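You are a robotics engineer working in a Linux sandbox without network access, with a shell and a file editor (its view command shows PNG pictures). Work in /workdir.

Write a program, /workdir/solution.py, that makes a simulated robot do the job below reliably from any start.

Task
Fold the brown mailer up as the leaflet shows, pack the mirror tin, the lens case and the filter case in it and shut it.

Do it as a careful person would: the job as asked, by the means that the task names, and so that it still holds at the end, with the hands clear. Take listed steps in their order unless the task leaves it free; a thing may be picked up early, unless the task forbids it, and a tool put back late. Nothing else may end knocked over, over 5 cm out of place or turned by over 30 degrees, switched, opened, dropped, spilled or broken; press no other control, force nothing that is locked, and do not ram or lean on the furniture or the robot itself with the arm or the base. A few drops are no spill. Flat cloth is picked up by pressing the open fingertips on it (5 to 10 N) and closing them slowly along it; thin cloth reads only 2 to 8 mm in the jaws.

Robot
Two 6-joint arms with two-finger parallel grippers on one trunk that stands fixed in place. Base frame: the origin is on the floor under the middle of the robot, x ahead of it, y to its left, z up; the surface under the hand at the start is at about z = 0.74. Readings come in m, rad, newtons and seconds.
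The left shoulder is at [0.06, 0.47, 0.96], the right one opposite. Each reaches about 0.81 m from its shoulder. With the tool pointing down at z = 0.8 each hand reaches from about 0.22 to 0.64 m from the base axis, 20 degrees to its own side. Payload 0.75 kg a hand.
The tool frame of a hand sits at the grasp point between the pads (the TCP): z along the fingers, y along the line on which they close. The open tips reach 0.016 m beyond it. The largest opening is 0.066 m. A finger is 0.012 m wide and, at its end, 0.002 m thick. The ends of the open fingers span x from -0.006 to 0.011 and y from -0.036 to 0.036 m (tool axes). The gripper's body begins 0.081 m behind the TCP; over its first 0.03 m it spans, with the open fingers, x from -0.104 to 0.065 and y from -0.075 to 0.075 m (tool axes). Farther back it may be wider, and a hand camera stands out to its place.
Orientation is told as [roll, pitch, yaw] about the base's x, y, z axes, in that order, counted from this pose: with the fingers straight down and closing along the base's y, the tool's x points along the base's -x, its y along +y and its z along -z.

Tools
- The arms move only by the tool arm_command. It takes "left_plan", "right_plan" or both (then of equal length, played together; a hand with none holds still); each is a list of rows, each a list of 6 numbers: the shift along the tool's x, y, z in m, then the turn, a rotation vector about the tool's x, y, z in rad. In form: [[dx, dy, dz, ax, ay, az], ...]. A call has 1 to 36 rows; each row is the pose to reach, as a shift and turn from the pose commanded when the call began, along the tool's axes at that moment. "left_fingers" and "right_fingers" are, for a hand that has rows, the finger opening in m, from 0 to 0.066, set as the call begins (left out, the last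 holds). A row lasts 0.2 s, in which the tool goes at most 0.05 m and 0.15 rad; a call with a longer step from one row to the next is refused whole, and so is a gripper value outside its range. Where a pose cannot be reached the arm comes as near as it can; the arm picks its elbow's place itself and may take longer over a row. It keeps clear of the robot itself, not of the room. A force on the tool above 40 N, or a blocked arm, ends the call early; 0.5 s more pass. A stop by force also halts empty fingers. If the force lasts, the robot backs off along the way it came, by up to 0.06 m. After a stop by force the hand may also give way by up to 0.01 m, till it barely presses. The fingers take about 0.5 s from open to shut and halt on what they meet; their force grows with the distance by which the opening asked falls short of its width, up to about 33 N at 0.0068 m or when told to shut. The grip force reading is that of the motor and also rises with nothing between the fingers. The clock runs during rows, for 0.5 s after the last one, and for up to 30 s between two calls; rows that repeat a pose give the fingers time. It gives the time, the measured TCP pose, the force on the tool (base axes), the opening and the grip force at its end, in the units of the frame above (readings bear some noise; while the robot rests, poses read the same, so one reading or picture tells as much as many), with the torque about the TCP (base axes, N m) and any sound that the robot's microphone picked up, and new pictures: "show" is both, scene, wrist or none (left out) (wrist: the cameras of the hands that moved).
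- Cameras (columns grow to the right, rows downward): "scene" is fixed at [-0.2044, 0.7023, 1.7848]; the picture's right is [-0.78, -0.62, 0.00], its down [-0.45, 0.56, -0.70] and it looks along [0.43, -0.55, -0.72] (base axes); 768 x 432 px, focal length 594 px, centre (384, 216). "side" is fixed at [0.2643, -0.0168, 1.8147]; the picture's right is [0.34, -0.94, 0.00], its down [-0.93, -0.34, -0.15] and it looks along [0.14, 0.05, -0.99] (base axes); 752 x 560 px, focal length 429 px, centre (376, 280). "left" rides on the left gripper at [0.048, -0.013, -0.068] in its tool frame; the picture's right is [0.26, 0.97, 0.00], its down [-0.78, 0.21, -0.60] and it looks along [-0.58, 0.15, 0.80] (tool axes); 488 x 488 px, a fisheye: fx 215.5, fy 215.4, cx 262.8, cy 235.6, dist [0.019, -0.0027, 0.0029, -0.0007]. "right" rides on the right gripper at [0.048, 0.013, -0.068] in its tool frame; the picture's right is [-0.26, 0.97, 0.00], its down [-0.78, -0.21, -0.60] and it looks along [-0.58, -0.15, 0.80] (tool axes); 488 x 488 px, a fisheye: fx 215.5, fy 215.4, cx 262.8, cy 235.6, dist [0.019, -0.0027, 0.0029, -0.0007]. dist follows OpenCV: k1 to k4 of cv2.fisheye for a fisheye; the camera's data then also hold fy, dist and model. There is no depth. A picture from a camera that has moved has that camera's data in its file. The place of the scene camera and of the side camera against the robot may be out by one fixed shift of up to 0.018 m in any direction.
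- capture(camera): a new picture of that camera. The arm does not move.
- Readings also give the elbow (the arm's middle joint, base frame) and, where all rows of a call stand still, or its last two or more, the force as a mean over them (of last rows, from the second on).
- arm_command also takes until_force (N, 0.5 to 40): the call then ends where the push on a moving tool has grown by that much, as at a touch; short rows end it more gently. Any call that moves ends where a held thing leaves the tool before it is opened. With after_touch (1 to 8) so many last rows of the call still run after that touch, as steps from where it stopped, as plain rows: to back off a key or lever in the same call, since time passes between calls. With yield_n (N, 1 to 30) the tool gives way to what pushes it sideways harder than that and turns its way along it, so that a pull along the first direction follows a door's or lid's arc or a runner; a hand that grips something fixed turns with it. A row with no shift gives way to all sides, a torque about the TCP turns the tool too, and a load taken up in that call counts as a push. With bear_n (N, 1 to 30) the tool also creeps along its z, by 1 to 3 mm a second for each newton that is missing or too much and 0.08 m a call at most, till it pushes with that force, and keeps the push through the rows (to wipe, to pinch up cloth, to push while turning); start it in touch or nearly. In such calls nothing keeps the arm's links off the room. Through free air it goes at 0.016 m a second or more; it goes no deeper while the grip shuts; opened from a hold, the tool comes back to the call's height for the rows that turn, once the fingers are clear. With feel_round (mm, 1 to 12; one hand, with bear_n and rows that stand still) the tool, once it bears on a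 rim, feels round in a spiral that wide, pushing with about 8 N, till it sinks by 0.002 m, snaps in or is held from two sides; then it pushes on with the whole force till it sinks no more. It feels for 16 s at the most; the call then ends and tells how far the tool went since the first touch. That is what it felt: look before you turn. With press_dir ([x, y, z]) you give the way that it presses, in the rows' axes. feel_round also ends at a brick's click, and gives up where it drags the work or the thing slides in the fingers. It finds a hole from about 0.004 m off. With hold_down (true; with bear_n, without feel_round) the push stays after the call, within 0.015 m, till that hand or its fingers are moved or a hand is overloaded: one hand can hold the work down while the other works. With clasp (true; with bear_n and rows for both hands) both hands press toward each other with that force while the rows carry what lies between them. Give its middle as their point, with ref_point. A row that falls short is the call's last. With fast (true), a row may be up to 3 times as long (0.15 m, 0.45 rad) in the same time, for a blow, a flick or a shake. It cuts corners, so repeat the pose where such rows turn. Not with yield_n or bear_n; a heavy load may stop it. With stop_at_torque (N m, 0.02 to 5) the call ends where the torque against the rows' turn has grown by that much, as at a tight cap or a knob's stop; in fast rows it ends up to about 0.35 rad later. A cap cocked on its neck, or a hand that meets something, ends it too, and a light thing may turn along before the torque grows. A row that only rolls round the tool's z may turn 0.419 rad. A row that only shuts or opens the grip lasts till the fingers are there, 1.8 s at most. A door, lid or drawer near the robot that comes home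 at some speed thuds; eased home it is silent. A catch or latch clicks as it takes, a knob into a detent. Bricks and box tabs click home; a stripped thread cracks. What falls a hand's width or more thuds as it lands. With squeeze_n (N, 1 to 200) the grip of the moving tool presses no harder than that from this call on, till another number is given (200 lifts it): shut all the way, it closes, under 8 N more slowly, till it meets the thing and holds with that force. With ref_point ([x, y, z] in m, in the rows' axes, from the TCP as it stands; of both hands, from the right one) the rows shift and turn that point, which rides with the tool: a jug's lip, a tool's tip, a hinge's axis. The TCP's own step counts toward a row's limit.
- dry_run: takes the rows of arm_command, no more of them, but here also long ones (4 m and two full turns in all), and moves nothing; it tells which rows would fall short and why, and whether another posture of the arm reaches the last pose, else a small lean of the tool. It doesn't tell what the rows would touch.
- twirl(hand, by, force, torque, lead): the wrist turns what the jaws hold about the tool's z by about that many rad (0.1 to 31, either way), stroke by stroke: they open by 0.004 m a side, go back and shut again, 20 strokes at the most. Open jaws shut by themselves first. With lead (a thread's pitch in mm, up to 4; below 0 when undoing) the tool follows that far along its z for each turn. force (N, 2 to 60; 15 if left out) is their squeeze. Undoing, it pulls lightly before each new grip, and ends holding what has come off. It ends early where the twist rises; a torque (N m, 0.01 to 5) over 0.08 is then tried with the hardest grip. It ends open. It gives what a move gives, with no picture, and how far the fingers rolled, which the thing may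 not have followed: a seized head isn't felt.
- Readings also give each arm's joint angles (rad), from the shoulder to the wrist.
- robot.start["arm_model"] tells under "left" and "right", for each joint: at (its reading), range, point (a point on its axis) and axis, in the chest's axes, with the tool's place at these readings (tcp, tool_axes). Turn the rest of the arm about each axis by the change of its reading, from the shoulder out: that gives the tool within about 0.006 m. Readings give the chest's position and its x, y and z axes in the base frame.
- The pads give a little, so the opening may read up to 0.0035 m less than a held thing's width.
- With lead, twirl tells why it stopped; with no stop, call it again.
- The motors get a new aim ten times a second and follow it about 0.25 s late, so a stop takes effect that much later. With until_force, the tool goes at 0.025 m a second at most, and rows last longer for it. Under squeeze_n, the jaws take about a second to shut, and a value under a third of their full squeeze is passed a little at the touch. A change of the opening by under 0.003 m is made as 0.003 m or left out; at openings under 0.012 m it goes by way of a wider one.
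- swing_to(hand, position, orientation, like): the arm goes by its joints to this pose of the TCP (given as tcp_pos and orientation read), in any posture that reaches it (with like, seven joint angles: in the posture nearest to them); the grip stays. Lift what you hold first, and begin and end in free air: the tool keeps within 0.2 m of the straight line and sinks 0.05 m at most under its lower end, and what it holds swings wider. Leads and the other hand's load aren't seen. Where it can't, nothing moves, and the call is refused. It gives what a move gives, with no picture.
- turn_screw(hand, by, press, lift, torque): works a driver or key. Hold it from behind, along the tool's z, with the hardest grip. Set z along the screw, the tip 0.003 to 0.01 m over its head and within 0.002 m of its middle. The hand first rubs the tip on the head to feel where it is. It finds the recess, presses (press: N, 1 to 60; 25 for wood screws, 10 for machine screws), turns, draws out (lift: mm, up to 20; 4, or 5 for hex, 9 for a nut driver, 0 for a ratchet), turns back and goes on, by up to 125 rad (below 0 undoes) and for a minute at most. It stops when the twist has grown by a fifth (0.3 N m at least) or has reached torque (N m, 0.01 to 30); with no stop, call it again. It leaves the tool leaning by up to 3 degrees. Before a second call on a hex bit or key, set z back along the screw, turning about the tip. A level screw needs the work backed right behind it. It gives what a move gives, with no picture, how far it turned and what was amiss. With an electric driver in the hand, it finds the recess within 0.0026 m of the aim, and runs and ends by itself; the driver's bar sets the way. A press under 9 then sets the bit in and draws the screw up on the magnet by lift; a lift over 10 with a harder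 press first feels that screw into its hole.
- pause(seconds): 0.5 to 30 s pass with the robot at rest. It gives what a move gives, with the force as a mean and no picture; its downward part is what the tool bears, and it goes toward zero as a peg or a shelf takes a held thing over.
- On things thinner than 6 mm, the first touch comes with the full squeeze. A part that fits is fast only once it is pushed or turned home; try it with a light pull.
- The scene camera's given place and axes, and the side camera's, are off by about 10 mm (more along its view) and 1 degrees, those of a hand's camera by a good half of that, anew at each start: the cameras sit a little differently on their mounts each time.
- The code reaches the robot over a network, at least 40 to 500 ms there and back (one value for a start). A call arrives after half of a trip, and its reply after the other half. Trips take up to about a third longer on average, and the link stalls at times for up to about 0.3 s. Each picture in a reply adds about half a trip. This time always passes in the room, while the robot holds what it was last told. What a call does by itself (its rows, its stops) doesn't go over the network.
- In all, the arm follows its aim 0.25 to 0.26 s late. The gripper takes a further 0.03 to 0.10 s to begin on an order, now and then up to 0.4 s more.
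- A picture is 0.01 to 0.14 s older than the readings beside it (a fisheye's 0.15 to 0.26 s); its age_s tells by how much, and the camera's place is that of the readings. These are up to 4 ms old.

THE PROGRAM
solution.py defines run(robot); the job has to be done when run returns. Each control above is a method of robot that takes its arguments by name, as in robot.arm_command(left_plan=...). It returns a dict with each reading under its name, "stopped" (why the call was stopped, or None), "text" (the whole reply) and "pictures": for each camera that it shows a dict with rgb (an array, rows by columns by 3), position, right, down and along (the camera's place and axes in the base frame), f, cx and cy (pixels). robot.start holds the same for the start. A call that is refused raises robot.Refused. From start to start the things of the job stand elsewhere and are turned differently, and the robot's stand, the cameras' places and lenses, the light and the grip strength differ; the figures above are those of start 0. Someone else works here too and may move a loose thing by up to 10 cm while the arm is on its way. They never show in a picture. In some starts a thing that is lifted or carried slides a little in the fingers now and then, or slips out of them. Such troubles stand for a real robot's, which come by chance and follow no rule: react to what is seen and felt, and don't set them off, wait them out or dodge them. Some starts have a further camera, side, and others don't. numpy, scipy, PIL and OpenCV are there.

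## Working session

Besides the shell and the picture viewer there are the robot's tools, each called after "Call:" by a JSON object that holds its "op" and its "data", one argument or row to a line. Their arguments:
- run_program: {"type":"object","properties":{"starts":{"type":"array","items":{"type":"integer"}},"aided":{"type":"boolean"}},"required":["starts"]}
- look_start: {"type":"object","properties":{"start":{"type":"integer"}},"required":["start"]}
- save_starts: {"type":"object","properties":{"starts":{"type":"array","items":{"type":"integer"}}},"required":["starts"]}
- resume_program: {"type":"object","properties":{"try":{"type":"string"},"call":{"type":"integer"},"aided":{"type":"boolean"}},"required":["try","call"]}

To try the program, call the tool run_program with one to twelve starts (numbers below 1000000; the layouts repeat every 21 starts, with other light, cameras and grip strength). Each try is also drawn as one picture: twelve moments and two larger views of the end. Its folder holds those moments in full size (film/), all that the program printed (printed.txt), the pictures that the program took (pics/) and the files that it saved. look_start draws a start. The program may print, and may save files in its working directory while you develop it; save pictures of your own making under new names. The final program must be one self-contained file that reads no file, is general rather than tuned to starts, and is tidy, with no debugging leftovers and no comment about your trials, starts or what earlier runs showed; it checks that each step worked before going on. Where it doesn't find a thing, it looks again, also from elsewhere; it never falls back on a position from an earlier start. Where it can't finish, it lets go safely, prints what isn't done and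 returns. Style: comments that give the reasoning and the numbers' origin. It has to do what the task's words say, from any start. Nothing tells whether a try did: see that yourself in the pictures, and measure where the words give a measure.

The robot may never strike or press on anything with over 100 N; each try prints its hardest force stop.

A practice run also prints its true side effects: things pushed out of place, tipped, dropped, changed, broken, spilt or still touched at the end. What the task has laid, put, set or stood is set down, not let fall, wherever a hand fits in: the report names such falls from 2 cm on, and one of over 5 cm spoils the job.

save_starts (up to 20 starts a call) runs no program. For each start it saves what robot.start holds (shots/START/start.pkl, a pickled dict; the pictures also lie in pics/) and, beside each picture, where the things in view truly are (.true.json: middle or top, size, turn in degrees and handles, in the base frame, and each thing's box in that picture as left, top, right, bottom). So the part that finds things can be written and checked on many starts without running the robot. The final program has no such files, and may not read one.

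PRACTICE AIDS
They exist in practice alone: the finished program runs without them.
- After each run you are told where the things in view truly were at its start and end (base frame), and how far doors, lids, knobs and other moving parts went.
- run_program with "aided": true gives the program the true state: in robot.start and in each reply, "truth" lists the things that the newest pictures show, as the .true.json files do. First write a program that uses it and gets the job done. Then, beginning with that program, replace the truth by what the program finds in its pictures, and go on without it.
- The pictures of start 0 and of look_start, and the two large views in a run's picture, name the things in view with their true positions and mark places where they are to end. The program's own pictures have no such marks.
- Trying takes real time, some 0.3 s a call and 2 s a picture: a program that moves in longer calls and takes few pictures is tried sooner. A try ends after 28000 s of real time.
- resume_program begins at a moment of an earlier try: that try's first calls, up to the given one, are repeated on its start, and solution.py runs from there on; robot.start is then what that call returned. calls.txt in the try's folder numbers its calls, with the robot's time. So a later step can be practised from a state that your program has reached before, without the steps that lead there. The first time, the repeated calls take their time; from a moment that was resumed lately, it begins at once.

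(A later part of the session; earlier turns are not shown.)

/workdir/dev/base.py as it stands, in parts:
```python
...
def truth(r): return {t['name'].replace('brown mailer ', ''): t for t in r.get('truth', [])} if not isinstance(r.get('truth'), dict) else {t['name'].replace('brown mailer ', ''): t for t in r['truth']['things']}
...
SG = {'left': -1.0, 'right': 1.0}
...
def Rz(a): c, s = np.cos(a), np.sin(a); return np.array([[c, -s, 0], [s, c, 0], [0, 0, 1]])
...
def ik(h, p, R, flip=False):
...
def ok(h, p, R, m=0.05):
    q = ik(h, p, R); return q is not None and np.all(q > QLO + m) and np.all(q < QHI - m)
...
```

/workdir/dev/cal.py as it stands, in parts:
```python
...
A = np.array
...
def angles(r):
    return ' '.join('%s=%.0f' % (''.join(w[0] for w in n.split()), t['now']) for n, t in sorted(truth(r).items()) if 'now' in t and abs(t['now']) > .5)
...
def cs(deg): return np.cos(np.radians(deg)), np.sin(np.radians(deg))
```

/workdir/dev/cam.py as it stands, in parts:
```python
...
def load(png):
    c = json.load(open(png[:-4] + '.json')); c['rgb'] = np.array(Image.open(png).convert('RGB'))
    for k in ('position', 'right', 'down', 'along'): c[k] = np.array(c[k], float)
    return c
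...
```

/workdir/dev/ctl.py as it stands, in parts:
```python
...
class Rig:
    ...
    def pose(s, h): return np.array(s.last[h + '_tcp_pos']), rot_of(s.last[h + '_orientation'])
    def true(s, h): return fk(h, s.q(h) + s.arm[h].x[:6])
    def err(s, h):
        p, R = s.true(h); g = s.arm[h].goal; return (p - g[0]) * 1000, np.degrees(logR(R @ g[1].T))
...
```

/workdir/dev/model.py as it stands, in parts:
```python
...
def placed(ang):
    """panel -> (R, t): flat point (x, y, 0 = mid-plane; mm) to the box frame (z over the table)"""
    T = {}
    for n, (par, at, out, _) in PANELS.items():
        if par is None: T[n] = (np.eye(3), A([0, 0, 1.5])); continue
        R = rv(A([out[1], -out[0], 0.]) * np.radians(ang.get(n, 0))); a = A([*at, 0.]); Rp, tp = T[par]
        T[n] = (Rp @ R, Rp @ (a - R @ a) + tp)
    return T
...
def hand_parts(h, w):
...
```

```bash
cd /workdir; cat dev/cam.py dev/flat.py dev/cal.py dev/ctl.py dev/model.py
```

```text
import json, numpy as np, cv2
from PIL import Image
def load(png):
    c = json.load(open(png[:-4] + '.json')); c['rgb'] = np.array(Image.open(png).convert('RGB'))
    for k in ('position', 'right', 'down', 'along'): c[k] = np.array(c[k], float)
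    return c
def campose(c):
    R = np.column_stack([c['right'], c['down'], c['along']]); u, _, v = np.linalg.svd(R)
    return np.array(c['position'], float), u @ v
def proj_c(c, Q):
    if 'dist' in c:
        r = np.hypot(Q[..., 0], Q[..., 1]) + 1e-12; t = np.arctan2(r, Q[..., 2]); k = c['dist']; t2 = t * t
        d = t * (1 + t2 * (k[0] + t2 * (k[1] + t2 * (k[2] + t2 * k[3])))) / r
        return np.stack([c['f'] * d * Q[..., 0] + c['cx'], c['fy'] * d * Q[..., 1] + c['cy']], -1)
    return np.stack([c['f'] * Q[..., 0] / Q[..., 2] + c['cx'], c['f'] * Q[..., 1] / Q[..., 2] + c['cy']], -1)
def proj(c, P, pose=None):
    p, R = pose or campose(c)
    return proj_c(c, (np.asarray(P) - p) @ R)
def rectify(c, centre, yaw, pose=None, res=0.0005, box=(-.24, .24, -.13, .28), z=.743):
    xs = np.arange(box[0], box[1], res); ys = np.arange(box[3], box[2], -res)
    X, Y = np.meshgrid(xs, ys); co, si = np.cos(yaw), np.sin(yaw)
    P = np.stack([centre[0] + co * X - si * Y, centre[1] + si * X + co * Y, np.full_like(X, z)], -1)
    uv = proj(c, P, pose).astype(np.float32)
    return cv2.remap(c['rgb'], uv[..., 0], uv[..., 1], cv2.INTER_CUBIC)
import numpy as np, cv2
from scipy.ndimage import map_coordinates
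HALF = [(0,-100),(5,-101.5),(8.3,-105),(9.5,-109.2),(90,-109.2),(111,-104.5),(136.8,-91.3),(136.8,-57),(135,-54.5),(93.4,-54.5),(93.4,-52.4),(151.3,-52.4),(151.3,-48.4),(158.4,-48.4),(213,-45.2),
 (213,45.2),(158.4,48.4),(151.3,48.4),(151.3,52.4),(93.4,52.4),(93.4,54.5),(135,54.5),(136.8,57),(136.8,91.3),(111,104.5),(90,109.2),(82,110.5),(95,114),(110,126),(123.3,142.5),(130.2,160),(130.6,170),(130,184.3),(82.3,201.8),(82.3,209.1),(77,209.1),(77,240),(74.4,249.7),(67.5,256.6),(58,259.7),(0,259.7)]
def outline():
    H = np.array(HALF) / 1000
    return np.vstack([H, H[-2:0:-1] * [-1, 1]])
def samples(step=.004):
    O = outline(); P = []; T = []; S = []
    for i, (a, b) in enumerate(zip(O, np.roll(O, -1, 0))):
        L = np.linalg.norm(b - a)
        if L < .006: continue
        n = max(1, int((L - .003) / step))
        for u in (np.arange(n) + .5) / n:
            p = a + (b - a) / L * (.0015 + u * (L - .003))
            if abs(abs(p[1]) - .053) < .003 and abs(p[0]) < .139: continue
            if abs(p[0]) > .21 and abs(p[1]) < .011: continue
            if abs(p[0]) < .1 and abs(p[1] - .11) < .006: continue
            P.append(p); T.append((b - a) / L); S.append(i)
    P = np.array(P); T = np.array(T)
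    return np.c_[P, np.zeros(len(P))], np.c_[T[:, 1], -T[:, 0], np.zeros(len(P))], np.array(S)
def sample_img(im, uv):
    return cv2.remap(im, uv[..., 0].astype(np.float32), uv[..., 1].astype(np.float32), cv2.INTER_LINEAR, borderValue=0)
def fit_flat(c, p, R, reach=(30, 20, 12, 6, 3, 3)):
    """camera pose (p,R) in the blank's frame (z=0 at top face)"""
    P, N, S = samples(); im = cv2.GaussianBlur(c['rgb'].astype(np.float32), (0, 0), .7)
    lg = np.log(im + 8); sat = lg[..., 0] - lg[..., 2]; lum = im.mean(2)
    for L in reach:
        uv = proj(c, P, (p, R)); T = np.cross([0, 0, 1], N)
        t = proj(c, P + T * 1e-4, (p, R)) - uv; n = np.c_[t[:, 1], -t[:, 0]]; n /= np.linalg.norm(n, axis=1)[:, None]
        o = proj(c, P + N * 1e-4, (p, R)) - uv; n *= np.sign((o * n).sum(1))[:, None]; ppm = (o * n).sum(1) * 10
        s = np.arange(-L - 3, L + 3.01, .5); g = uv[:, None] + s[None, :, None] * n[:, None]
        Sa = sample_img(sat, g); Lu = sample_img(lum, g)
        d = Sa[:, :-6] - Sa[:, 6:]; sm = s[3:-3]
        valid = (np.minimum(Lu[:, :-6], Lu[:, 6:]) > 35)
        d = np.where(valid, d, 0) * np.exp(-.5 * (sm / (1.5 * L))**2)
        k = np.clip(d.argmax(1), 1, d.shape[1] - 2); i = np.arange(len(P)); a, b_, e = d[i, k - 1], d[i, k], d[i, k + 1]
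        off = sm[k] + .5 * np.clip(.5 * (a - e) / (a - 2 * b_ + e - 1e-9), -1, 1)
        good = (b_ > .08) & (Lu[i, np.minimum(k + 8, len(s) - 1)] > Lu[i, np.maximum(k - 2, 0)] * 1.05)
        # side faces turned to the camera end at the lower edge
        Pz = P.copy(); Pz[:, 2] = np.where(((p - P) * N).sum(1) > 0, -.003, 0) * SIDE
        tgt = uv + off[:, None] * n
        for it in range(4):
            f = lambda x: ((proj(c, Pz, (p + x[:3], rv(x[3:]) @ R)) - tgt) * n).sum(1)
            r = f(np.zeros(6)); J = np.stack([(f(np.eye(6)[j] * 1e-5) - r) / 1e-5 for j in range(6)], 1)
            w = good / (1 + (r / max(.6, L / 4))**2)
            x = -np.linalg.solve(J.T @ (J * w[:, None]) + np.diag([1e4] * 3 + [1e3] * 3) * (L / 3)**2, J.T @ (w * r))
            p = p + x[:3]; R = rv(x[3:]) @ R
    r = ((proj(c, Pz, (p, R)) - tgt) * n).sum(1)
    return p, R, dict(good=good, r=r, mm=-r / ppm, S=S, uv=proj(c, Pz, (p, R)), tgt=tgt, facing=((p - P) * N).sum(1) > 0, P=P, cov=np.linalg.inv(J.T @ (J * w[:, None]) + np.eye(6)), ppm=ppm)
SIDE = 1.0
from scipy.optimize import least_squares
A = np.array
def prep(c):
    return c
class Cal:
    def __init__(s): s.x = np.zeros(12); s.obs = []
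    def add(s, h, q, p, R, p2, R2):
        tp, tR = fk(h, q); s.obs.append((q, tR.T @ (p - tp), tR.T @ R, p2, R2))
        def res(x):
            out = []
            for q, pc, Rc, p2, R2 in s.obs:
                a, M = fk(h, q + x[:6]); pp = a + M @ (pc + x[6:9]); RR = M @ rv(x[9:12]) @ Rc
                out += [(pp + RR @ Rc.T @ -pc - (p2 + R2 @ Rc.T @ -pc)) / .001, logR(RR @ R2.T) / .004]
            return np.r_[np.concatenate(out), x[:6] / A([.015, .015, .015, .04, .04, .04]), x[6:9] / .004, x[9:12] / .01]
        s.x = least_squares(res, s.x).x
class Rig(Bot):
    def __init__(s, robot, state=None):
        Bot.__init__(s, robot); s.cal = {'left': Cal(), 'right': Cal()}
        if state:
            s.cmd = state['cmd']
            for h in s.cal: s.cal[h].x = state['x'][h]
    def call(s, name, **k):
        r = Bot.call(s, name, **k); s.log[-1] += ({h: s.cal[h].x.copy() for h in s.cal},)
        return r
    def true(s, h): return fk(h, joints(s.last, h) + s.cal[h].x[:6])
    def tocmd(s, h, p, R):
        q = ik(h, A(p, float), R)
        if q is None: raise ValueError('out of reach %s %s' % (h, p))
        if np.any(q < QLO) or np.any(q > QHI): print('LIMIT', h, np.round(q, 2))
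        return fk(h, q - s.cal[h].x[:6])
    def mv(s, left=None, right=None, **k):
        W = {h: [s.tocmd(h, *x) for x in (w if isinstance(w, list) else [w])] for h, w in (('left', left), ('right', right)) if w is not None}
        before = dict(s.cmd); r = s.go(**W, **k)
        if r['stopped']:
            for h in W:   # the command lies on the path, where the tool got to
                path = [before[h]] + W[h]; m = s.pose(h)[0]; best = None
                for (a, Ra), (b, Rb) in zip(path, path[1:]):
                    u = np.clip((m - a) @ (b - a) / ((b - a) @ (b - a) + 1e-12), -1 if a is path[0][0] else 0, 1); pt = a + u * (b - a)
                    if best is None or np.linalg.norm(pt - m) < best[0]: best = (np.linalg.norm(pt - m), pt, Ra @ rv(max(u, 0) * logR(Ra.T @ Rb)))
                s.cmd[h] = best[1:]
            s.log[-1] = s.log[-1][:3] + (dict(s.cmd),) + s.log[-1][4:]
        return r
    def jmv(s, **k):
        W = {}
        for h in ('left', 'right'):
            if h in k:
                w = k.pop(h); Q = [ik(h, *s.cmd[h])] + [ik(h, *s.tocmd(h, *x)) for x in (w if isinstance(w, list) else [w])]
                W[h] = [fk(h, a + (b - a) * u) for a, b in zip(Q, Q[1:]) for u in np.arange(1, 7) / 6]
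        return s.go(**W, **dict(dict(step=.045, turn=.14), **k))
    def calibrate(s, c0, yaw):
        park = {'left': (A([.3, .38, 1.0]), R0), 'right': (A([.3, -.38, 1.0]), R0)}
        s.go(**park, step=.045); B = Rz(yaw); c0 = A([c0[0], c0[1], .743])
        for h in ('right', 'left'):
            for az, tilt, roll, d in ((1.0, .2, -1.2, .13), (1.7, .7, -1.2, .13), (1.7, .7, 0, .13), (1.2, .25, 0, .13), (.2, .4, .8, .13)):
                az *= SG[h]; R = Rz(az) @ Ry(-tilt) @ Rz(roll * SG[h]) @ R0
                p = c0 + [.02, 0, 0] - R[:, 2] * d + R[:, 0] * .02; p[1] += -SG[h] * .04 - c0[1]
                r = s.jmv(**{h: (p, R)}, hold=2, show='wrist')
                c = r['pictures'][h]; p, R = campose(c)
                p1, R1, I = fit_flat(c, B.T @ (p - c0), B.T @ R)
                s.cal[h].add(h, joints(r, h), p, R, c0 + B @ p1, B @ R1)
            s.jmv(**{h: park[h]}); print(h, np.round(np.degrees(s.cal[h].x[:6]), 1), np.round(s.cal[h].x[6:9] * 1e3, 1))
def angles(r):
    return ' '.join('%s=%.0f' % (''.join(w[0] for w in n.split()), t['now']) for n, t in sorted(truth(r).items()) if 'now' in t and abs(t['now']) > .5)
class Frame:
    def __init__(s, c, yaw): s.c = A([c[0], c[1], .74]); s.B = Rz(yaw)
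    def tip(s, p, R, side=0, w=0.0):
        """pose of the TCP for a fingertip at p (mm, blank frame, z above table)"""
        R = s.B @ R
        return s.c + s.B @ (A(p) / 1000) - R @ [.0036, side * w / 2, .016], R
    def where(s, b, h, side=0):
        p, R = b.true(h); return s.B.T @ (p + R @ [.0036, side * b.last[h + '_grip_width'] / 2, .016] - s.c) * 1000
def show(b, F, h, side, tag):
    T = truth(b.last); m = T.get('brown mailer')
    print(tag, h[0], np.round(F.where(b, h, side), 1), 'lag', np.round(F.B.T @ b.err(h)[0]), 'F', np.round(F.B.T @ b.last[h + '_wrist_force'], 1), 'w%.1f' % (b.last[h + '_grip_width'] * 1e3), angles(b.last),
          (np.round(F.B.T @ (m['centre'] - F.c) * 1e3).tolist(), m['yaw'], m['tilt']) if m else '', b.last.get('sound', ''))
def cs(deg): return np.cos(np.radians(deg)), np.sin(np.radians(deg))
HANDS = ('left', 'right')
class Arm:
    def __init__(s, h):
        s.h = h; s.x = np.zeros(12); s.cmd = None; s.goal = None; s.side = np.zeros(6); s.bias = np.zeros(6); s.obs = []
    def slack(s, q):
        """(middle, half width) of the lag of each joint"""
        r = np.linalg.norm((fk(s.h, q)[0] - SH[s.h])[:2] * .5 + (fk(s.h, q)[0] - L3 * fk(s.h, q)[1][:, 2] - SH[s.h])[:2] * .5)
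        return s.bias + np.radians([0, 1.5 * (r - .3), .2, 0, 0, 0]), np.radians([.17, .25 + 2.0 * r, .52, .25, .28, .28])
    add = Cal.add
class Rig:
    def __init__(s, robot, state=None):
        s.r = robot; s.last = robot.start; s.log = []; s.arm = {h: Arm(h) for h in HANDS}; s.extra = {}
        if state:
            for h in HANDS: s.arm[h].__dict__.update(state[h])
            s.extra = state['extra']
    def state(s):
        return pickle.loads(pickle.dumps(dict({h: s.arm[h].__dict__ for h in HANDS}, extra=s.extra)))
    def call(s, name, **k):
        r = getattr(s.r, name)(**k)
        if 'left_tcp_pos' in r: s.last = r
        s.log.append([name, k, {a: b for a, b in r.items() if a != 'pictures'}, {h: s.arm[h].cmd for h in HANDS}, 0, s.state()])
        return r
    def save(s): pickle.dump(s.log, open('log.pkl', 'wb'))
    def q(s, h): return joints(s.last, h)
    def pose(s, h): return np.array(s.last[h + '_tcp_pos']), rot_of(s.last[h + '_orientation'])
    def true(s, h): return fk(h, s.q(h) + s.arm[h].x[:6])
    def err(s, h):
        p, R = s.true(h); g = s.arm[h].goal; return (p - g[0]) * 1000, np.degrees(logR(R @ g[1].T))
    def swing(s, h, p, R):
        a = s.arm[h]; a.cmd = (A(p, float), R); a.goal = fk(h, ik(h, *a.cmd) + a.x[:6])
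        return s.call('swing_to', hand=h, position=[float(v) for v in p], orientation=[float(v) for v in rpy_of(R)])
    def path(s, h, w, joint, step, turn):
        a = s.arm[h]; prev = a.goal; out = []
        for p, R in w:
            p = A(p, float)
            if joint:
                q0, q1 = ik(h, *prev), ik(h, p, R); f = lambda u, q0=q0, q1=q1: fk(h, q0 + (q1 - q0) * u)
            else:
                f = lambda u, prev=prev, p=p, d=logR(prev[1].T @ R): (prev[0] + (p - prev[0]) * u, prev[1] @ rv(d * u))
            S = [f(u) for u in np.linspace(0, 1, 5)]
            n = max(sum(np.linalg.norm(b[0] - c[0]) for b, c in zip(S, S[1:])) / step, sum(np.linalg.norm(logR(b[1].T @ c[1])) for b, c in zip(S, S[1:])) / turn)
            out.append((f, max(1, int(np.ceil(n - 1e-6))))); prev = (p, R)
        return out
    def mv(s, left=None, right=None, step=.02, turn=.12, joint=False, hold=0, free=False, **k):
        W = {h: w if isinstance(w, list) else [w] for h, w in zip(HANDS, (left, right)) if w is not None}
        legs = {h: s.path(h, W[h], joint, step, turn) for h in W}; U = {}
        counts = np.max([[n for f, n in legs[h]] for h in W], 0)
        for h in W:
            a = s.arm[h]; q = s.q(h); u = ik(h, *a.cmd); mid, half = a.slack(q); side = np.clip((u + mid - q) / half, -1, 1); U[h] = [u]
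            for (f, _), n in zip(legs[h], counts):
                for i in range(1, n + 1):
                    q1 = ik(h, *f(i / n))
                    if q1 is None: raise ValueError('out of reach %s %s' % (h, f(i / n)[0]))
                    q1 = q1 - a.x[:6]; side = np.clip(side + (q1 - q) / np.radians(.06), -1, 1); q = q1
                    mid, half = a.slack(q); U[h].append(q - mid + half * side)
            Q = A(U[h])
            if Q[:, 4].min() < .12 or np.any(Q.max(0) > QHI) or np.any(Q.min(0) < QLO): print('RISKY', h, np.round(Q.min(0), 2), np.round(Q.max(0), 2))
            a.goal = (A(W[h][-1][0], float), W[h][-1][1]); a.side = side
        P = {h: [] for h in W}
        for i in range(sum(counts)):
            m = 1
            for h in W:
                (p0, Ra), (p1, Rb) = fk(h, U[h][i]), fk(h, U[h][i + 1])
                m = max(m, int(np.ceil(np.linalg.norm(p1 - p0) / .047)), int(np.ceil(np.linalg.norm(logR(Ra.T @ Rb)) / .142)))
            for h in W: P[h] += [fk(h, U[h][i] + (U[h][i + 1] - U[h][i]) * j / m) for j in range(1, m + 1)]
        for h in W: P[h] += [P[h][-1]] * hold
        N = len(P[h])
        for i in range(0, N, 36):
            kk = dict(k)
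            if i + 36 < N: kk.pop('show', None)
            for h in W:
                p0, Rc = s.arm[h].cmd
                kk[h + '_plan'] = [[float(x) for x in np.r_[Rc.T @ (p - p0), logR(Rc.T @ R)]] for p, R in P[h][i:i + 36]]
                s.arm[h].cmd = P[h][i:i + 36][-1]
            r = s.call('arm_command', **kk)
            odd = [x for x in r['text'].split('\n') if 'short' in x or 'reach' in x]
            if odd or r['stopped']: s.save(); raise RuntimeError('%d %s %s' % (len(s.log), odd, r['stopped']))
        if free:
            for h in W:
                a = s.arm[h]; e = s.q(h) + a.x[:6] - ik(h, *a.goal); a.bias += .35 * np.clip(e, -.01, .01) * (abs(a.side) > .99)
            s.log[-1][5] = s.state()
        return r
    def calibrate(s, c0, yaw):
        park = {'left': (A([.3, .38, 1.0]), R0), 'right': (A([.3, -.38, 1.0]), R0)}
        for h in HANDS: s.swing(h, *park[h])
        B = Rz(yaw); c0 = A([c0[0], c0[1], .743])
        for h in ('right', 'left'):
            for az, tilt, roll, d in ((1.0, .2, -1.2, .13), (1.7, .7, -1.2, .13), (1.7, .7, 0, .13), (1.2, .25, 0, .13), (.2, .4, .8, .13)):
                az *= SG[h]; R = Rz(az) @ Ry(-tilt) @ Rz(roll * SG[h]) @ R0
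                p = c0 + [.02, 0, 0] - R[:, 2] * d + R[:, 0] * .02; p[1] += -SG[h] * .04 - c0[1]
                r = s.mv(**{h: (p, R)}, hold=1, show='wrist', joint=True, step=.04, free=True); print(np.round(s.err(h)[0], 1), np.round(np.degrees(s.q(h) + s.arm[h].x[:6] - ik(h, *s.arm[h].goal)), 1))
                c = r['pictures'][h]; p, R = campose(c)
                p1, R1, I = fit_flat(c, B.T @ (p - c0), B.T @ R)
                s.arm[h].add(h, joints(r, h), p, R, c0 + B @ p1, B @ R1); s.arm[h].goal = s.true(h)
            s.mv(**{h: park[h]}, joint=True, step=.04, free=True); print(h, np.round(np.degrees(s.arm[h].x[:6]), 1), np.round(s.arm[h].x[6:9] * 1e3, 1), np.round(np.degrees(s.arm[h].bias), 1))
def box_frame(b):
    T = truth(b.last); m = T['brown mailer']; c = A(m['centre']); yaw = np.radians(m['yaw'])
    return Frame(c, yaw)
def chisel(out, e, k=1):
    """open hand whose lower finger (side -k) points inward (against out, deg in the blank frame) at elevation e"""
    o = np.r_[cs(out), 0]; c, s = cs(e)
    return axes(-o * c - [0, 0, s], k * (-o * s + [0, 0, c]))
def mirror(poly): return [(-x, y) for x, y in poly][::-1]
def sym(half): return half + mirror(half)
EAR = [(90, 54.5), (135, 54.5), (136.8, 57), (136.8, 91.3), (111, 104.5), (90, 109.2)]
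# name: parent, a point on the crease, the direction across it, outline
PANELS = {
    'base': (None, None, None, sym([(93.4, -51.5), (93.4, 51.5)])),
    'front': ('base', (0, -51.5), (0, -1), sym([(.01, -100), (5, -101.5), (8.3, -105), (9.5, -109.2), (90, -109.2), (90, -51.5)])),
    'back': ('base', (0, 51.5), (0, 1), sym([(90, 51.5), (90, 109.2)])),
    'lid': ('back', (0, 109.2), (0, 1), sym([(82.2, 109.2), (82.2, 209.1)])),
    'tuck': ('lid', (0, 209.1), (0, 1), sym([(77, 209.1), (77, 240), (74.4, 249.7), (67.5, 256.6), (58, 259.7)]))}
for _n, _s in (('R', 1), ('L', -1)):
    _f = (lambda p: p) if _s > 0 else mirror
    PANELS.update({
        'fear' + _n: ('front', (90 * _s, -80), (_s, 0), _f([(x, -y) for x, y in EAR][::-1])),
        'bear' + _n: ('back', (90 * _s, 80), (_s, 0), _f(EAR)),
        'wing' + _n: ('lid', (82.2 * _s, 160), (_s, 0), _f([(82.2, 110.5), (95, 114), (110, 126), (123.3, 142.5), (130.2, 160), (130.6, 170), (130, 184.3), (82.2, 201.8)])),
        'outer' + _n: ('base', (93.4 * _s, 0), (_s, 0), _f([(93.4, -52.4), (151.3, -52.4), (151.3, 52.4), (93.4, 52.4)])),
        'top' + _n: ('outer' + _n, (151.3 * _s, 0), (_s, 0), _f([(151.3, -48.4), (158.4, -48.4), (158.4, 48.4), (151.3, 48.4)])),
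        'inner' + _n: ('top' + _n, (158.4 * _s, 0), (_s, 0), _f([(158.4, -48.4), (213, -45.2), (213, 45.2), (158.4, 48.4)]))})
def placed(ang):
    """panel -> (R, t): flat point (x, y, 0 = mid-plane; mm) to the box frame (z over the table)"""
    T = {}
    for n, (par, at, out, _) in PANELS.items():
        if par is None: T[n] = (np.eye(3), A([0, 0, 1.5])); continue
        R = rv(A([out[1], -out[0], 0.]) * np.radians(ang.get(n, 0))); a = A([*at, 0.]); Rp, tp = T[par]
        T[n] = (Rp @ R, Rp @ (a - R @ a) + tp)
    return T
def on(ang, n, x, y, z=0):
    R, t = placed(ang)[n]; return R @ A([x, y, z], float) + t
def hexa(c, n=(5, 5, 5)):
    """surface points of a hexahedron given by two rectangles (x0,x1,y0,y1,z)"""
    U = np.stack(np.meshgrid(*[np.linspace(0, 1, k) for k in n], indexing='ij'), -1).reshape(-1, 3); U = U[((U == 0) | (U == 1)).any(1)]
    r = A(c[0]) * (1 - U[:, 2:]) + A(c[1]) * U[:, 2:]
    return np.c_[r[:, 0] + (r[:, 1] - r[:, 0]) * U[:, 0], r[:, 2] + (r[:, 3] - r[:, 2]) * U[:, 1], r[:, 4]]
def hand_parts(h, w):
    g = w * 500; s = 1 if h == 'right' else -1; P = {}
    f = np.vstack([hexa(((-1.2, 8.5, g, g + 2.2, 16), (-17.2, 18, g + 4.3, g + 21.4, -30)), (4, 3, 12)), hexa(((-17.2, 18, g + 4.3, g + 21.4, -30), (-27, 30, g + 7, g + 33, -60)), (5, 4, 5)), hexa(((-27, 30, g + 7, g + 33, -60), (-22, 22, g + 5, g + 36, -81)), (5, 4, 3))])
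    P['f+'] = f; P['f-'] = f * [1, -1, 1]
    P['rail'] = hexa(((-32, 28, -75, 75, -81), (-32, 28, -75, 75, -113)), (7, 15, 4))
    P['body'] = hexa(((-30, 30, -35, 35, -113), (-30, 30, -35, 35, -215)), (5, 5, 9))
    P['d405'] = np.vstack([hexa(((-104, -62, -22, 22, -100), (-98, -56, -22, 22, -138)), (6, 6, 5)), hexa(((-62, -30, -14, 14, -115), (-62, -30, -14, 14, -140)), (4, 3, 3))])
    P['fish'] = hexa(((36, 65, 13 * s - 14, 13 * s + 14, -62), (36, 65, 13 * s - 14, 13 * s + 14, -92)), (5, 5, 5))
    return P
```

```bash
cd /workdir; cat dev/e6.py dev/e7.py; cat lg.py mont.py; ls start0 start0/pics; cat shots/9/pics/*scene.true.json | head -c 5000
```

```text
def run(robot):
    b = Rig(robot, STATE); F = Frame([.367, .065], np.radians(-97))
    if not STATE: b.calibrate([.367, .065], np.radians(-97)); print('CAL', len(b.log))
    RL = axes([.5, .1, -.86], [0, 1, 0]); RR = chisel(0, 70); T = lambda x, z, y=25: F.tip([x, y, z], RR, -1, .066)
    b.mv(left=[F.tip([-30, 0, 100], RL), F.tip([-30, 0, 20], RL)], right=[T(224, 100), T(224, 20)], left_fingers=0., joint=True, step=.04, free=True)
    b.call('capture', camera='side')
    b.mv(left=F.tip([-32, -2, -1], RL), step=.005); show(b, F, 'left', 0, 'hold')
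    b.mv(right=T(224, -1), step=.005); show(b, F, 'right', -1, 'down')
    F = box_frame(b)
    b.mv(right=T(210, -1), step=.005); show(b, F, 'right', -1, 'in'); print('AT', len(b.log))
    for th in (5, 10, 20, 30, 45, 60, 75, 90):
        c, s = cs(th); b.mv(right=T(155 + 54 * c, 1 + 54 * s), step=.005); show(b, F, 'right', -1, 'arc%d' % th)
    b.call('capture', camera='right')
    for x, z in ((185, 45), (230, 30)):
        b.mv(right=T(x, z)); show(b, F, 'right', -1, 'go%d,%d' % (x, z))
    b.call('pause', seconds=3); show(b, F, 'right', -1, 'wait')
    b.call('capture', camera='right')
    b.save()
def run(robot):
    b = Rig(robot, STATE); F = box_frame(b); b.call('capture', camera='side')
    RR = chisel(0, 70); T = lambda x, z, y=25: F.tip([x, y, z], RR, -1, .066)
    arc = lambda th, r=42: T(158 + r * cs(th)[0] + 2 * cs(th)[1], 1.5 + r * cs(th)[1] - 2 * cs(th)[0])
    b.mv(right=[T(225, 10), arc(15)])
    for top, wait in ((60, 0), (90, 0), (90, 20), (120, 0), (150, 0), (175, 0), (175, 20)):
        b.mv(right=[arc(t) for t in np.linspace(25, top, 8)]); show(b, F, 'right', -1, 'top%d' % top)
        if wait: b.call('pause', seconds=wait)
        b.mv(right=[arc(t) for t in np.linspace(top, 25, 8)]); show(b, F, 'right', -1, '  back')
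    b.call('pause', seconds=30); show(b, F, 'right', -1, 'wait')
    b.call('capture', camera='right')
    b.save()
import sys
exec(open('dev/base.py').read())
L=pickle.load(open(f'runs/{sys.argv[1]}/log.pkl','rb'))
a,b=(int(sys.argv[2]),int(sys.argv[3])) if len(sys.argv)>2 else (0,99)
known=('time_s','left_','right_','chest','left j','right j')
for i,l in list(enumerate(L))[a:b]:
    r=l[2]
    if 'time_s' not in r: continue
    s=''
    for h in ('left','right'):
        if h+'_plan' in l[1]: s+=' %s e%s a%s q%s'%(h[0],np.round((r[h+'_tcp_pos']-l[3][h][0])*1e3),np.round(np.degrees(logR(rot_of(r[h+'_orientation'])@l[3][h][1].T))),np.round(joints(r,h),2))
    print(i+1,s,[x for x in r['text'].split('\n') if not x.startswith(known)])
import sys,os
from PIL import Image, ImageDraw
# usage: mont.py out cols scale files...
out,cols,sc=sys.argv[1],int(sys.argv[2]),float(sys.argv[3]); fs=sys.argv[4:]
ims=[]
for f in fs:
    crop=None
    if '@' in f: f,c=f.split('@'); crop=tuple(map(int,c.split(',')))
    im=Image.open(f).convert('RGB')
    if crop: im=im.crop(crop)
    im=im.resize((int(im.width*sc),int(im.height*sc)),Image.LANCZOS)
    ImageDraw.Draw(im).text((4,4),os.path.basename(f)[:-4],fill='yellow'); ims.append(im)
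w=max(i.width for i in ims);h=max(i.height for i in ims)
W=Image.new('RGB',(w*min(cols,len(ims)),h*((len(ims)+cols-1)//cols)))
for k,i in enumerate(ims): W.paste(i,((k%cols)*w,(k//cols)*h))
W.save('v/'+out+'.png')
start0:
pics

start0/pics:
000_left.json
000_left.png
000_right.json
000_right.png
000_scene.json
000_scene.png
000_side.json
000_side.png
{"time_s": 0.0, "things": [{"name": "brown mailer", "centre": [0.367, 0.065, 0.741], "size": [0.186, 0.103, 0.003], "yaw": -97.0, "tilt": 0, "foot_top_z": [0.74, 0.743], "box": [362, 201, 458, 283]}, {"name": "mirror tin", "centre": [0.365, 0.356, 0.748], "size": [0.05, 0.05, 0.016], "yaw": 42.0, "tilt": 0, "foot_top_z": [0.74, 0.756], "box": [349, 361, 389, 400]}, {"name": "brown mailer inside", "top": [0.371, 0.064, 0.743], "size": [0.142, 0.076], "yaw": -97.0}, {"name": "lens case", "centre": [0.554, 0.258, 0.748], "size": [0.046, 0.046, 0.016], "yaw": -77.0, "tilt": 0, "foot_top_z": [0.74, 0.756], "box": [238, 286, 277, 316]}, {"name": "filter case", "centre": [0.257, -0.204, 0.748], "size": [0.058, 0.04, 0.016], "yaw": 59.0, "tilt": 0, "foot_top_z": [0.74, 0.756], "box": [477, 146, 512, 171]}, {"name": "brown mailer right wall top", "centre": [0.349, -0.089, 0.741], "moves": "turns", "axis": [-0.99, 0.12, 0.0], "pivot": [0.349, -0.085, 0.741], "now": -0.0, "shut_open": [90.0, 0.0], "box": [413, 182, 465, 194]}, {"name": "brown mailer right outer wall", "centre": [0.352, -0.057, 0.741], "moves": "turns", "axis": [-0.99, 0.12, 0.0], "pivot": [0.356, -0.028, 0.741], "now": -0.0, "shut_open": [90.0, 0.0], "box": [401, 183, 466, 212]}, {"name": "brown mailer right inner wall", "centre": [0.345, -0.12, 0.741], "handles": [[0.342, -0.141, 0.741]], "moves": "turns", "axis": [-0.99, 0.12, 0.0], "pivot": [0.348, -0.092, 0.741], "now":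 -0.0, "shut_open": [90.0, 0.0], "box": [413, 166, 471, 192]}, {"name": "brown mailer right front ear", "centre": [0.275, -0.037, 0.741], "handles": [[0.277, -0.055, 0.741]], "moves": "turns", "axis": [-0.99, 0.12, 0.0], "pivot": [0.276, -0.015, 0.741], "now": -0.0, "shut_open": [90.0, 0.0], "box": [459, 199, 491, 220]}, {"name": "brown mailer right back ear", "centre": [0.432, -0.056, 0.741], "handles": [[0.426, -0.073, 0.741]], "moves": "turns", "axis": [-0.99, 0.12, 0.0], "pivot": [0.437, -0.034, 0.741], "now": 0.0, "shut_open": [90.0, 0.0], "box": [371, 183, 406, 201]}, {"name": "brown mailer right lid wing", "centre": [0.513, -0.056, 0.741], "handles": [[0.521, -0.077, 0.741]], "moves": "turns", "axis": [-0.99, 0.12, 0.0], "pivot": [0.514, -0.035, 0.741], "now": 0.0, "shut_open": [90.0, 0.0], "box": [321, 176, 367, 197]}, {"name": "brown mailer front wall", "centre": [0.287, 0.074, 0.741], "moves": "turns", "axis": [0.12, 0.99, 0.0], "pivot": [0.316, 0.071, 0.741], "now": 0.0, "shut_open": [90.0, 0.0], "box": [427, 213, 491, 292]}, {"name": "brown mailer back wall", "centre": [0.447, 0.055, 0.741], "moves": "turns", "axis": [-0.12, -0.99, 0.0], "pivot": [0.418, 0.059, 0.741], "now": -0.0, "shut_open": [90.0, 0.0], "box": [328, 195, 400, 267]}, {"name": "brown mailer left inner wall", "centre": [0.389, 0.25, 0.741], "handles": [[0.391, 0.271, 0.741]], "moves": "turns", "axis": [0.99, -0.12, 0.0], "pivot": [0.386, 0.222, 0.741], "now": -0.0, "shut_open": [90.0, 0.0], "box": [333, 296, 411, 343]}, {"name": "brown mailer left wall top", "centre": [0.385, 0.219, 0.741], "moves": "turns", "axis": [0.99, -0.12, 0.0], "pivot": [0.385, 0.215, 0.741], "now": -0.0, "shut_open": [90.0, 0.0], "box": [348, 294, 413, 314]}, {"name": "brown mailer lid", "centre": [0.525, 0.046, 0.741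], "moves": "turns", "axis": [-0.12, -0.99, 0.0], "pivot": [0.476, 0.052, 0.741], "now": -0.0, "shut_open": [90.0, 0.0], "box": [273, 187, 367, 256]}]}
```

View /workdir/start0/pics/000_scene.png

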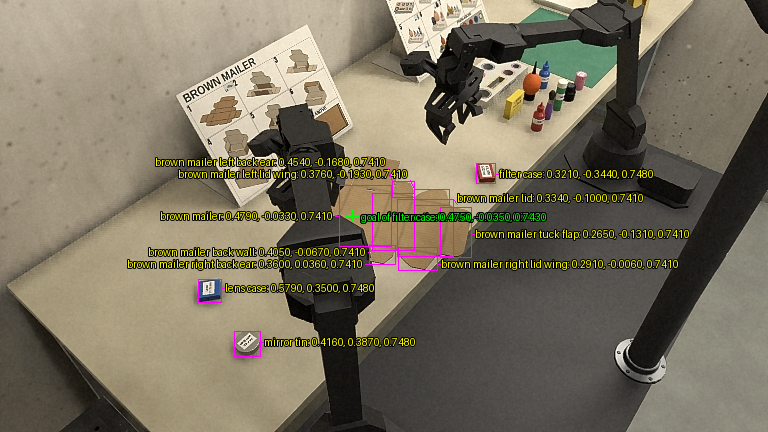

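```bash
cd /workdir; ls v; python3 - <<'E'
import json,glob,numpy as np
for s in range(20):
    T={}
    for f in glob.glob(f'shots/{s}/pics/*.true.json'):
        for t in json.load(open(f))['things']: T[t['name']]=t
    g=lambda n:(T[n]['centre'][:2],T[n]['yaw']) if n in T else None
    print(s,g('brown mailer'),g('mirror tin'),g('lens case'),g('filter case'))
print([ (n,t.get('shut_open'),t.get('handles')) for n,t in T.items()])
E
```

```text
a.png
b.png
f_19_0.png
f_19_1.png
f_19_10.png
f_19_11.png
f_19_12.png
f_19_13.png
f_19_14.png
f_19_15.png
f_19_16.png
f_19_17.png
f_19_18.png
f_19_19.png
f_19_2.png
f_19_20.png
f_19_21.png
f_19_22.png
f_19_23.png
f_19_3.png
f_19_4.png
f_19_5.png
f_19_6.png
f_19_7.png
f_19_8.png
f_19_9.png
f_t2_0.png
f_t2_1.png
f_t2_10.png
f_t2_11.png
f_t2_12.png
f_t2_13.png
f_t2_14.png
f_t2_15.png
f_t2_16.png
f_t2_17.png
f_t2_18.png
f_t2_19.png
f_t2_2.png
f_t2_20.png
f_t2_21.png
f_t2_22.png
f_t2_23.png
f_t2_3.png
f_t2_4.png
f_t2_5.png
f_t2_6.png
f_t2_7.png
f_t2_8.png
f_t2_9.png
f_t5_0.png
f_t5_1.png
f_t5_10.png
f_t5_11.png
f_t5_12.png
f_t5_13.png
f_t5_14.png
f_t5_15.png
f_t5_16.png
f_t5_17.png
f_t5_18.png
f_t5_19.png
f_t5_2.png
f_t5_20.png
f_t5_21.png
f_t5_22.png
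f_t5_23.png
f_t5_3.png
f_t5_4.png
f_t5_5.png
f_t5_6.png
f_t5_7.png
f_t5_8.png
f_t5_9.png
scene.png
side0.png
side1.png
0 ([0.479, -0.033], 115.0) ([0.416, 0.387], -90.0) ([0.579, 0.35], -40.0) ([0.321, -0.344], 132.0)
1 ([0.326, 0.106], -130.0) ([0.317, 0.327], 178.0) ([0.363, 0.402], -169.0) ([0.468, -0.187], 139.0)
2 ([0.407, 0.029], -135.0) ([0.465, 0.251], -93.0) ([0.392, 0.385], -44.0) ([0.41, -0.237], 112.0)
3 ([0.482, 0.209], 110.0) ([0.28, 0.343], -66.0) ([0.316, 0.469], -122.0) ([0.332, -0.181], 97.0)
4 ([0.391, -0.054], -32.0) ([0.255, 0.248], -85.0) ([0.355, 0.378], 31.0) ([0.333, -0.304], -173.0)
5 ([0.396, 0.126], -126.0) ([0.315, 0.36], -167.0) ([0.395, 0.385], 46.0) ([0.401, -0.162], 40.0)
6 ([0.312, 0.051], -112.0) ([0.268, 0.269], -87.0) ([0.328, 0.388], 98.0) ([0.384, -0.217], 38.0)
7 ([0.421, -0.027], -141.0) ([0.344, 0.378], -19.0) ([0.269, 0.122], -24.0) ([0.405, -0.331], -143.0)
8 ([0.382, -0.003], 72.0) ([0.336, 0.495], 94.0) ([0.593, 0.3], 130.0) ([0.523, -0.168], 146.0)
9 ([0.367, 0.065], -97.0) ([0.365, 0.356], 42.0) ([0.554, 0.258], -77.0) ([0.257, -0.204], 59.0)
10 ([0.385, -0.022], -46.0) ([0.328, 0.214], 29.0) ([0.337, 0.366], -14.0) ([0.5, -0.262], 92.0)
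11 ([0.241, 0.065], -104.0) ([0.336, 0.46], -21.0) ([0.431, 0.274], -173.0) ([0.382, -0.246], -178.0)
12 ([0.469, 0.025], 49.0) ([0.349, 0.326], -52.0) ([0.531, 0.273], 27.0) ([0.402, -0.314], -90.0)
13 ([0.395, 0.006], 80.0) ([0.311, 0.278], 133.0) ([0.576, 0.226], -42.0) ([0.296, -0.397], -165.0)
14 ([0.399, 0.007], 146.0) ([0.523, 0.163], -172.0) ([0.298, 0.235], 153.0) ([0.369, -0.279], 66.0)
15 ([0.404, 0.127], 158.0) ([0.568, 0.445], 21.0) ([0.353, 0.51], -56.0) ([0.455, -0.242], -30.0)
16 ([0.466, 0.053], 72.0) ([0.55, 0.388], -75.0) ([0.322, 0.313], -160.0) ([0.329, -0.153], 117.0)
17 ([0.39, 0.069], 101.0) ([0.271, 0.334], 45.0) ([0.358, 0.347], 101.0) ([0.373, -0.294], 71.0)
18 ([0.416, -0.021], -171.0) ([0.364, 0.377], 78.0) ([0.493, 0.304], 12.0) ([0.317, -0.319], -159.0)
19 ([0.462, 0.005], 107.0) ([0.295, 0.203], 44.0) ([0.244, 0.32], 148.0) ([0.329, -0.279], 117.0)
[('brown mailer', None, None), ('mirror tin', None, None), ('brown mailer inside', None, None), ('lens case', None, None), ('filter case', None, None), ('brown mailer left back ear', [90.0, 0.0], [[0.429, -0.141, 0.741]]), ('brown mailer left lid wing', [90.0, 0.0], [[0.336, -0.163, 0.741]]), ('brown mailer right inner wall', [90.0, 0.0], [[0.401, 0.203, 0.741]]), ('brown mailer right wall top', [90.0, 0.0], None), ('brown mailer left outer wall', [90.0, 0.0], None), ('brown mailer left wall top', [90.0, 0.0], None), ('brown mailer right outer wall', [90.0, 0.0], None), ('brown mailer back wall', [90.0, 0.0], None), ('brown mailer left inner wall', [90.0, 0.0], [[0.523, -0.193, 0.741]]), ('brown mailer lid', [90.0, 0.0], None), ('brown mailer right front ear', [90.0, 0.0], [[0.496, 0.151, 0.741]])]
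```

```bash
cd /workdir; cat > dev/frame.py <<'E'
OTHER = {'left': 'right', 'right': 'left'}
def aim(az, el, roll=0.):
    """tool axes: the wrist lies toward az (deg), el over the table; roll 0 has the fisheye beneath"""
    (ca, sa), (ce, se) = cs(az), cs(el)
    z = -A([ce * ca, ce * sa, se]); x = A([se * ca, se * sa, -ce])
    return np.column_stack([x, np.cross(z, x), z]) @ Rz(np.radians(roll))
class Side:
    """the box frame as one hand sees it: mm, x toward its own side, y toward the lid, z over the table"""
    def __init__(s, box, h):
        s.h = h; s.c = A([box[0], box[1], .74]); s.m = SG[h]; s.B = Rz(box[2]) @ np.diag([s.m, 1, 1])
    def __call__(s, p, R, off=0.):
        """off: the fingertip meant lies so far along the tool's y"""
        return s.c + s.B @ (A(p, float) - R @ [3.6, off, 16]) / 1000, s.B @ R @ np.diag([1, s.m, 1])
    def where(s, pose, off=0.):
        return s.B.T @ ((pose[0] - s.c) * 1000 + pose[1] @ [3.6, off * s.m, 16])
def true_box(b):
    m = truth(b.last)['brown mailer']; return A([m['centre'][0], m['centre'][1], np.radians(m['yaw'])])
def tell(b, F, tag, off=0.):
    h = F.h; m = truth(b.last).get('brown mailer')
    print(tag, h[0], np.round(F.where(b.true(h), off)).astype(int), 'lag', np.round(F.B.T @ b.err(h)[0]).astype(int), 'F', np.round(F.B.T @ b.last[h + '_wrist_force']).astype(int), 'w%.0f' % (b.last[h + '_grip_width'] * 1e3), angles(b.last),
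          (np.round(F.B.T @ (m['centre'] - F.c) * 1e3).astype(int).tolist(), m['yaw'], m['tilt']) if m else '', b.last.get('sound', ''))
E
cat > chk.py <<'E'
for f in ('base','cam','flat','cal','ctl','model','frame'): exec(open(f'dev/{f}.py').read())
def slab(P, poly):
    H = cv2.convexHull(A(poly, np.float32))[:, 0].astype(float); E = np.roll(H, -1, 0) - H; N = np.c_[E[:, 1], -E[:, 0]]; N /= np.linalg.norm(N, axis=1)[:, None] + 1e-9
    N *= np.sign(((H - H.mean(0)) * N).sum(1))[:, None]
    d = (P[:, :2] @ N.T - (H * N).sum(1)).max(1); e = abs(P[:, 2]) - 1.5
    return np.where((d > 0) & (e > 0), np.hypot(d, e), np.maximum(d, e))
_hexa = hexa
def hexa(c, n=(5,5,5)): return _hexa(c, tuple(2 * k for k in n))
def cloud(h, pose, w): return {k: pose[0] * 1000 + v @ pose[1].T for k, v in hand_parts(h, w / 1000).items()}
def chk(box, h, pose, w, ang, tag='', other=None, lim=8):
    B = Rz(box[2]); c = A([box[0], box[1], .74]) * 1000; T = placed(ang); out = []; C = cloud(h, pose, w)
    for k, W in C.items():
        P = (W - c) @ B
        if P[:, 2].min() < lim: out.append('%s/table %.0f' % (k, P[:, 2].min()))
        d = np.maximum(180 - W[:, 0], 0) * 0 + np.maximum(W[:, 0] - 180, W[:, 2] - 830)
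        if d.min() < lim: out.append('%s/stand %.0f' % (k, d.min()))
        for n, (R, t) in T.items():
            d = slab((P - t) @ R, PANELS[n][3]); i = d.argmin()
            if d[i] < lim and P[i, 2] > 6: out.append('%s/%s %.0f@%.0f' % (k, n, d[i], 16 - ((W[i] - pose[0] * 1000) @ pose[1])[2]))
    if other:
        from scipy.spatial import cKDTree
        O = cloud(OTHER[h], *other); d = cKDTree(np.vstack(list(O.values()))).query(np.vstack(list(C.values())))[0].min(); out.append('hands %.0f' % d)
    q = ik(h, *pose)
    print(tag, 'UNREACH' if q is None else np.round(q, 1), ', '.join(out))
E
cat > t11.py <<'E'
exec(open('chk.py').read())
for box in (A([.33,0,-np.pi/2]),):
  F=Side(box,'right'); G=Side(box,'left')
  for roll in (90,-90):
    R=aim(0,35,roll); print(roll,'x',R[:,0],'y',R[:,1])
  H=G([20,10,0],aim(-10,50,0)); chk(box,'left',H,0,{},'hold')
  for roll in (90,-90):
    R=aim(0,35,roll); off=-33*np.sign(R[2,1])
    chk(box,'right',F([140,75,0],aim(0,70,roll),off),66,{},'ear',(H,0))
    chk(box,'right',F([140,-75,0],aim(0,70,roll),off),66,{},'fear',(H,0))
    chk(box,'right',F([92,90,0],R,off),66,{'bearR':38},'root',(H,0))
    chk(box,'right',F([92,-90,0],R,off),66,{'fearR':38},'froot',(H,0))
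E
python3 t11.py
```

```text
90 x [ 0. -1. -0.] y [-0.5736 -0.      0.8192]
-90 x [ 0.  1. -0.] y [ 0.5736 -0.     -0.8192]
hold [ 0.9  0.7  1.8  1.7  0.3 -2.1] f+/table -3, f-/table -3
ear [0.7 0.7 1.7 0.5 0.6 0.3] f-/table -1, hands 94
fear [1.  0.4 2.1 0.6 0.4 0.4] f-/table -1, hands 90
root [ 0.5  0.8  1.8  1.6  0.8 -0.8] f-/table -2, hands 106
froot [ 0.9  0.6  2.3  2.3  0.8 -1.3] f-/table -2, fish/stand -1, hands 104
ear [ 0.7  0.7  1.7  0.5  0.6 -2.8] f+/table -1, hands 93
fear [ 1.   0.4  2.1  0.6  0.3 -2.7] f+/table -1, hands 95
root [0.6 0.8 1.8 1.6 0.8 2.3] f+/table -2, hands 106
froot [0.9 0.6 2.3 2.3 0.8 1.8] f+/table -2, d405/stand -14, hands 104
```

```bash
cd /workdir; cat > t12.py <<'E'
exec(open('chk.py').read())
hexa=_hexa
box=A([.32,0,-np.pi/2]); G=Side(box,'left'); B=Rz(box[2]); c=A([box[0],box[1],.74])*1000
parts=np.vstack(list(hand_parts('left',0).values())); parts=parts[parts[:,2]<0]
res=[]
import itertools
for x,y,az,el,roll in itertools.product((0,40,75),(-25,0),(-90,-70,-50,-15,0),(40,50,60,70),(-135,-90,-45,0,45,90,135)):
    p,R=G([x,y,0],aim(az,el,roll)); q=ik('left',p,R)
    if q is None or q[4]<.3 or not ok('left',p,R,.15): continue
    W=p*1000+parts@R.T; P=(W-c)@B
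    if P[:,2].min()<6 or np.maximum(W[:,0]-180,W[:,2]-830).min()<10: continue
    best=0
    for th in range(90,150,5):
        T=placed({'back':th})
        if min(slab((P-T[n][1])@T[n][0],PANELS[n][3]).min() for n in ('back','lid','tuck','wingL','bearL'))<4: break
        best=th
    res.append((best,x,y,az,el,roll,np.round(q,1)))
for y in (-25,0):
  for r in sorted([r for r in res if r[2]==y],key=lambda r:-r[0])[:8]: print(r)
E
time python3 t12.py
```

```text
(105, 75, -25, -15, 50, 90, array([ 0.9,  0.6,  2.2,  2.3,  0.4, -1.1]))
(100, 0, -25, -15, 70, -90, array([ 1.1,  0.7,  1.6,  0.2,  0.5, -1.9]))
(100, 40, -25, -15, 70, -90, array([ 1. ,  0.6,  1.8,  0.2,  0.4, -2.1]))
(100, 75, -25, -15, 70, -90, array([ 1. ,  0.6,  1.9,  0.3,  0.3, -2.2]))
(100, 75, -25, 0, 50, 90, array([ 0.8,  0.6,  2.1,  1.8,  0.5, -0.8]))
(95, 0, -25, -50, 60, 45, array([ 1.2,  0.7,  1.8, -0.8,  0.3,  2. ]))
(95, 0, -25, -50, 70, 90, array([ 1.2,  0.7,  1.6, -0.3,  0.5,  2.3]))
(95, 0, -25, 0, 70, -90, array([ 1. ,  0.7,  1.6,  0.3,  0.5, -2.4]))
(100, 0, 0, -90, 50, 0, array([ 1.3,  0.9,  1.5, -0.9,  0.9,  2. ]))
(100, 0, 0, -90, 60, -90, array([ 1.3,  0.8,  1.4, -0.7,  0.8,  0.1]))
(100, 0, 0, -70, 50, 0, array([ 1.3,  0.8,  1.7, -1.2,  0.6,  1.9]))
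(100, 0, 0, -50, 50, 90, array([ 1.2,  0.7,  1.8, -1.7,  0.3, -2.6]))
(100, 40, 0, -90, 50, 0, array([ 1.3,  0.8,  1.7, -1. ,  0.8,  2.1]))
(100, 40, 0, -90, 60, -90, array([ 1.2,  0.7,  1.6, -0.8,  0.8,  0.2]))
(100, 40, 0, -90, 60, 45, array([ 1.2,  0.7,  1.6, -0.8,  0.7,  2.6]))
(100, 40, 0, -90, 60, 90, array([ 1.2,  0.7,  1.6, -0.8,  0.7, -2.9]))
real	0m1.175s
user	0m1.275s
sys	0m0.059s
```

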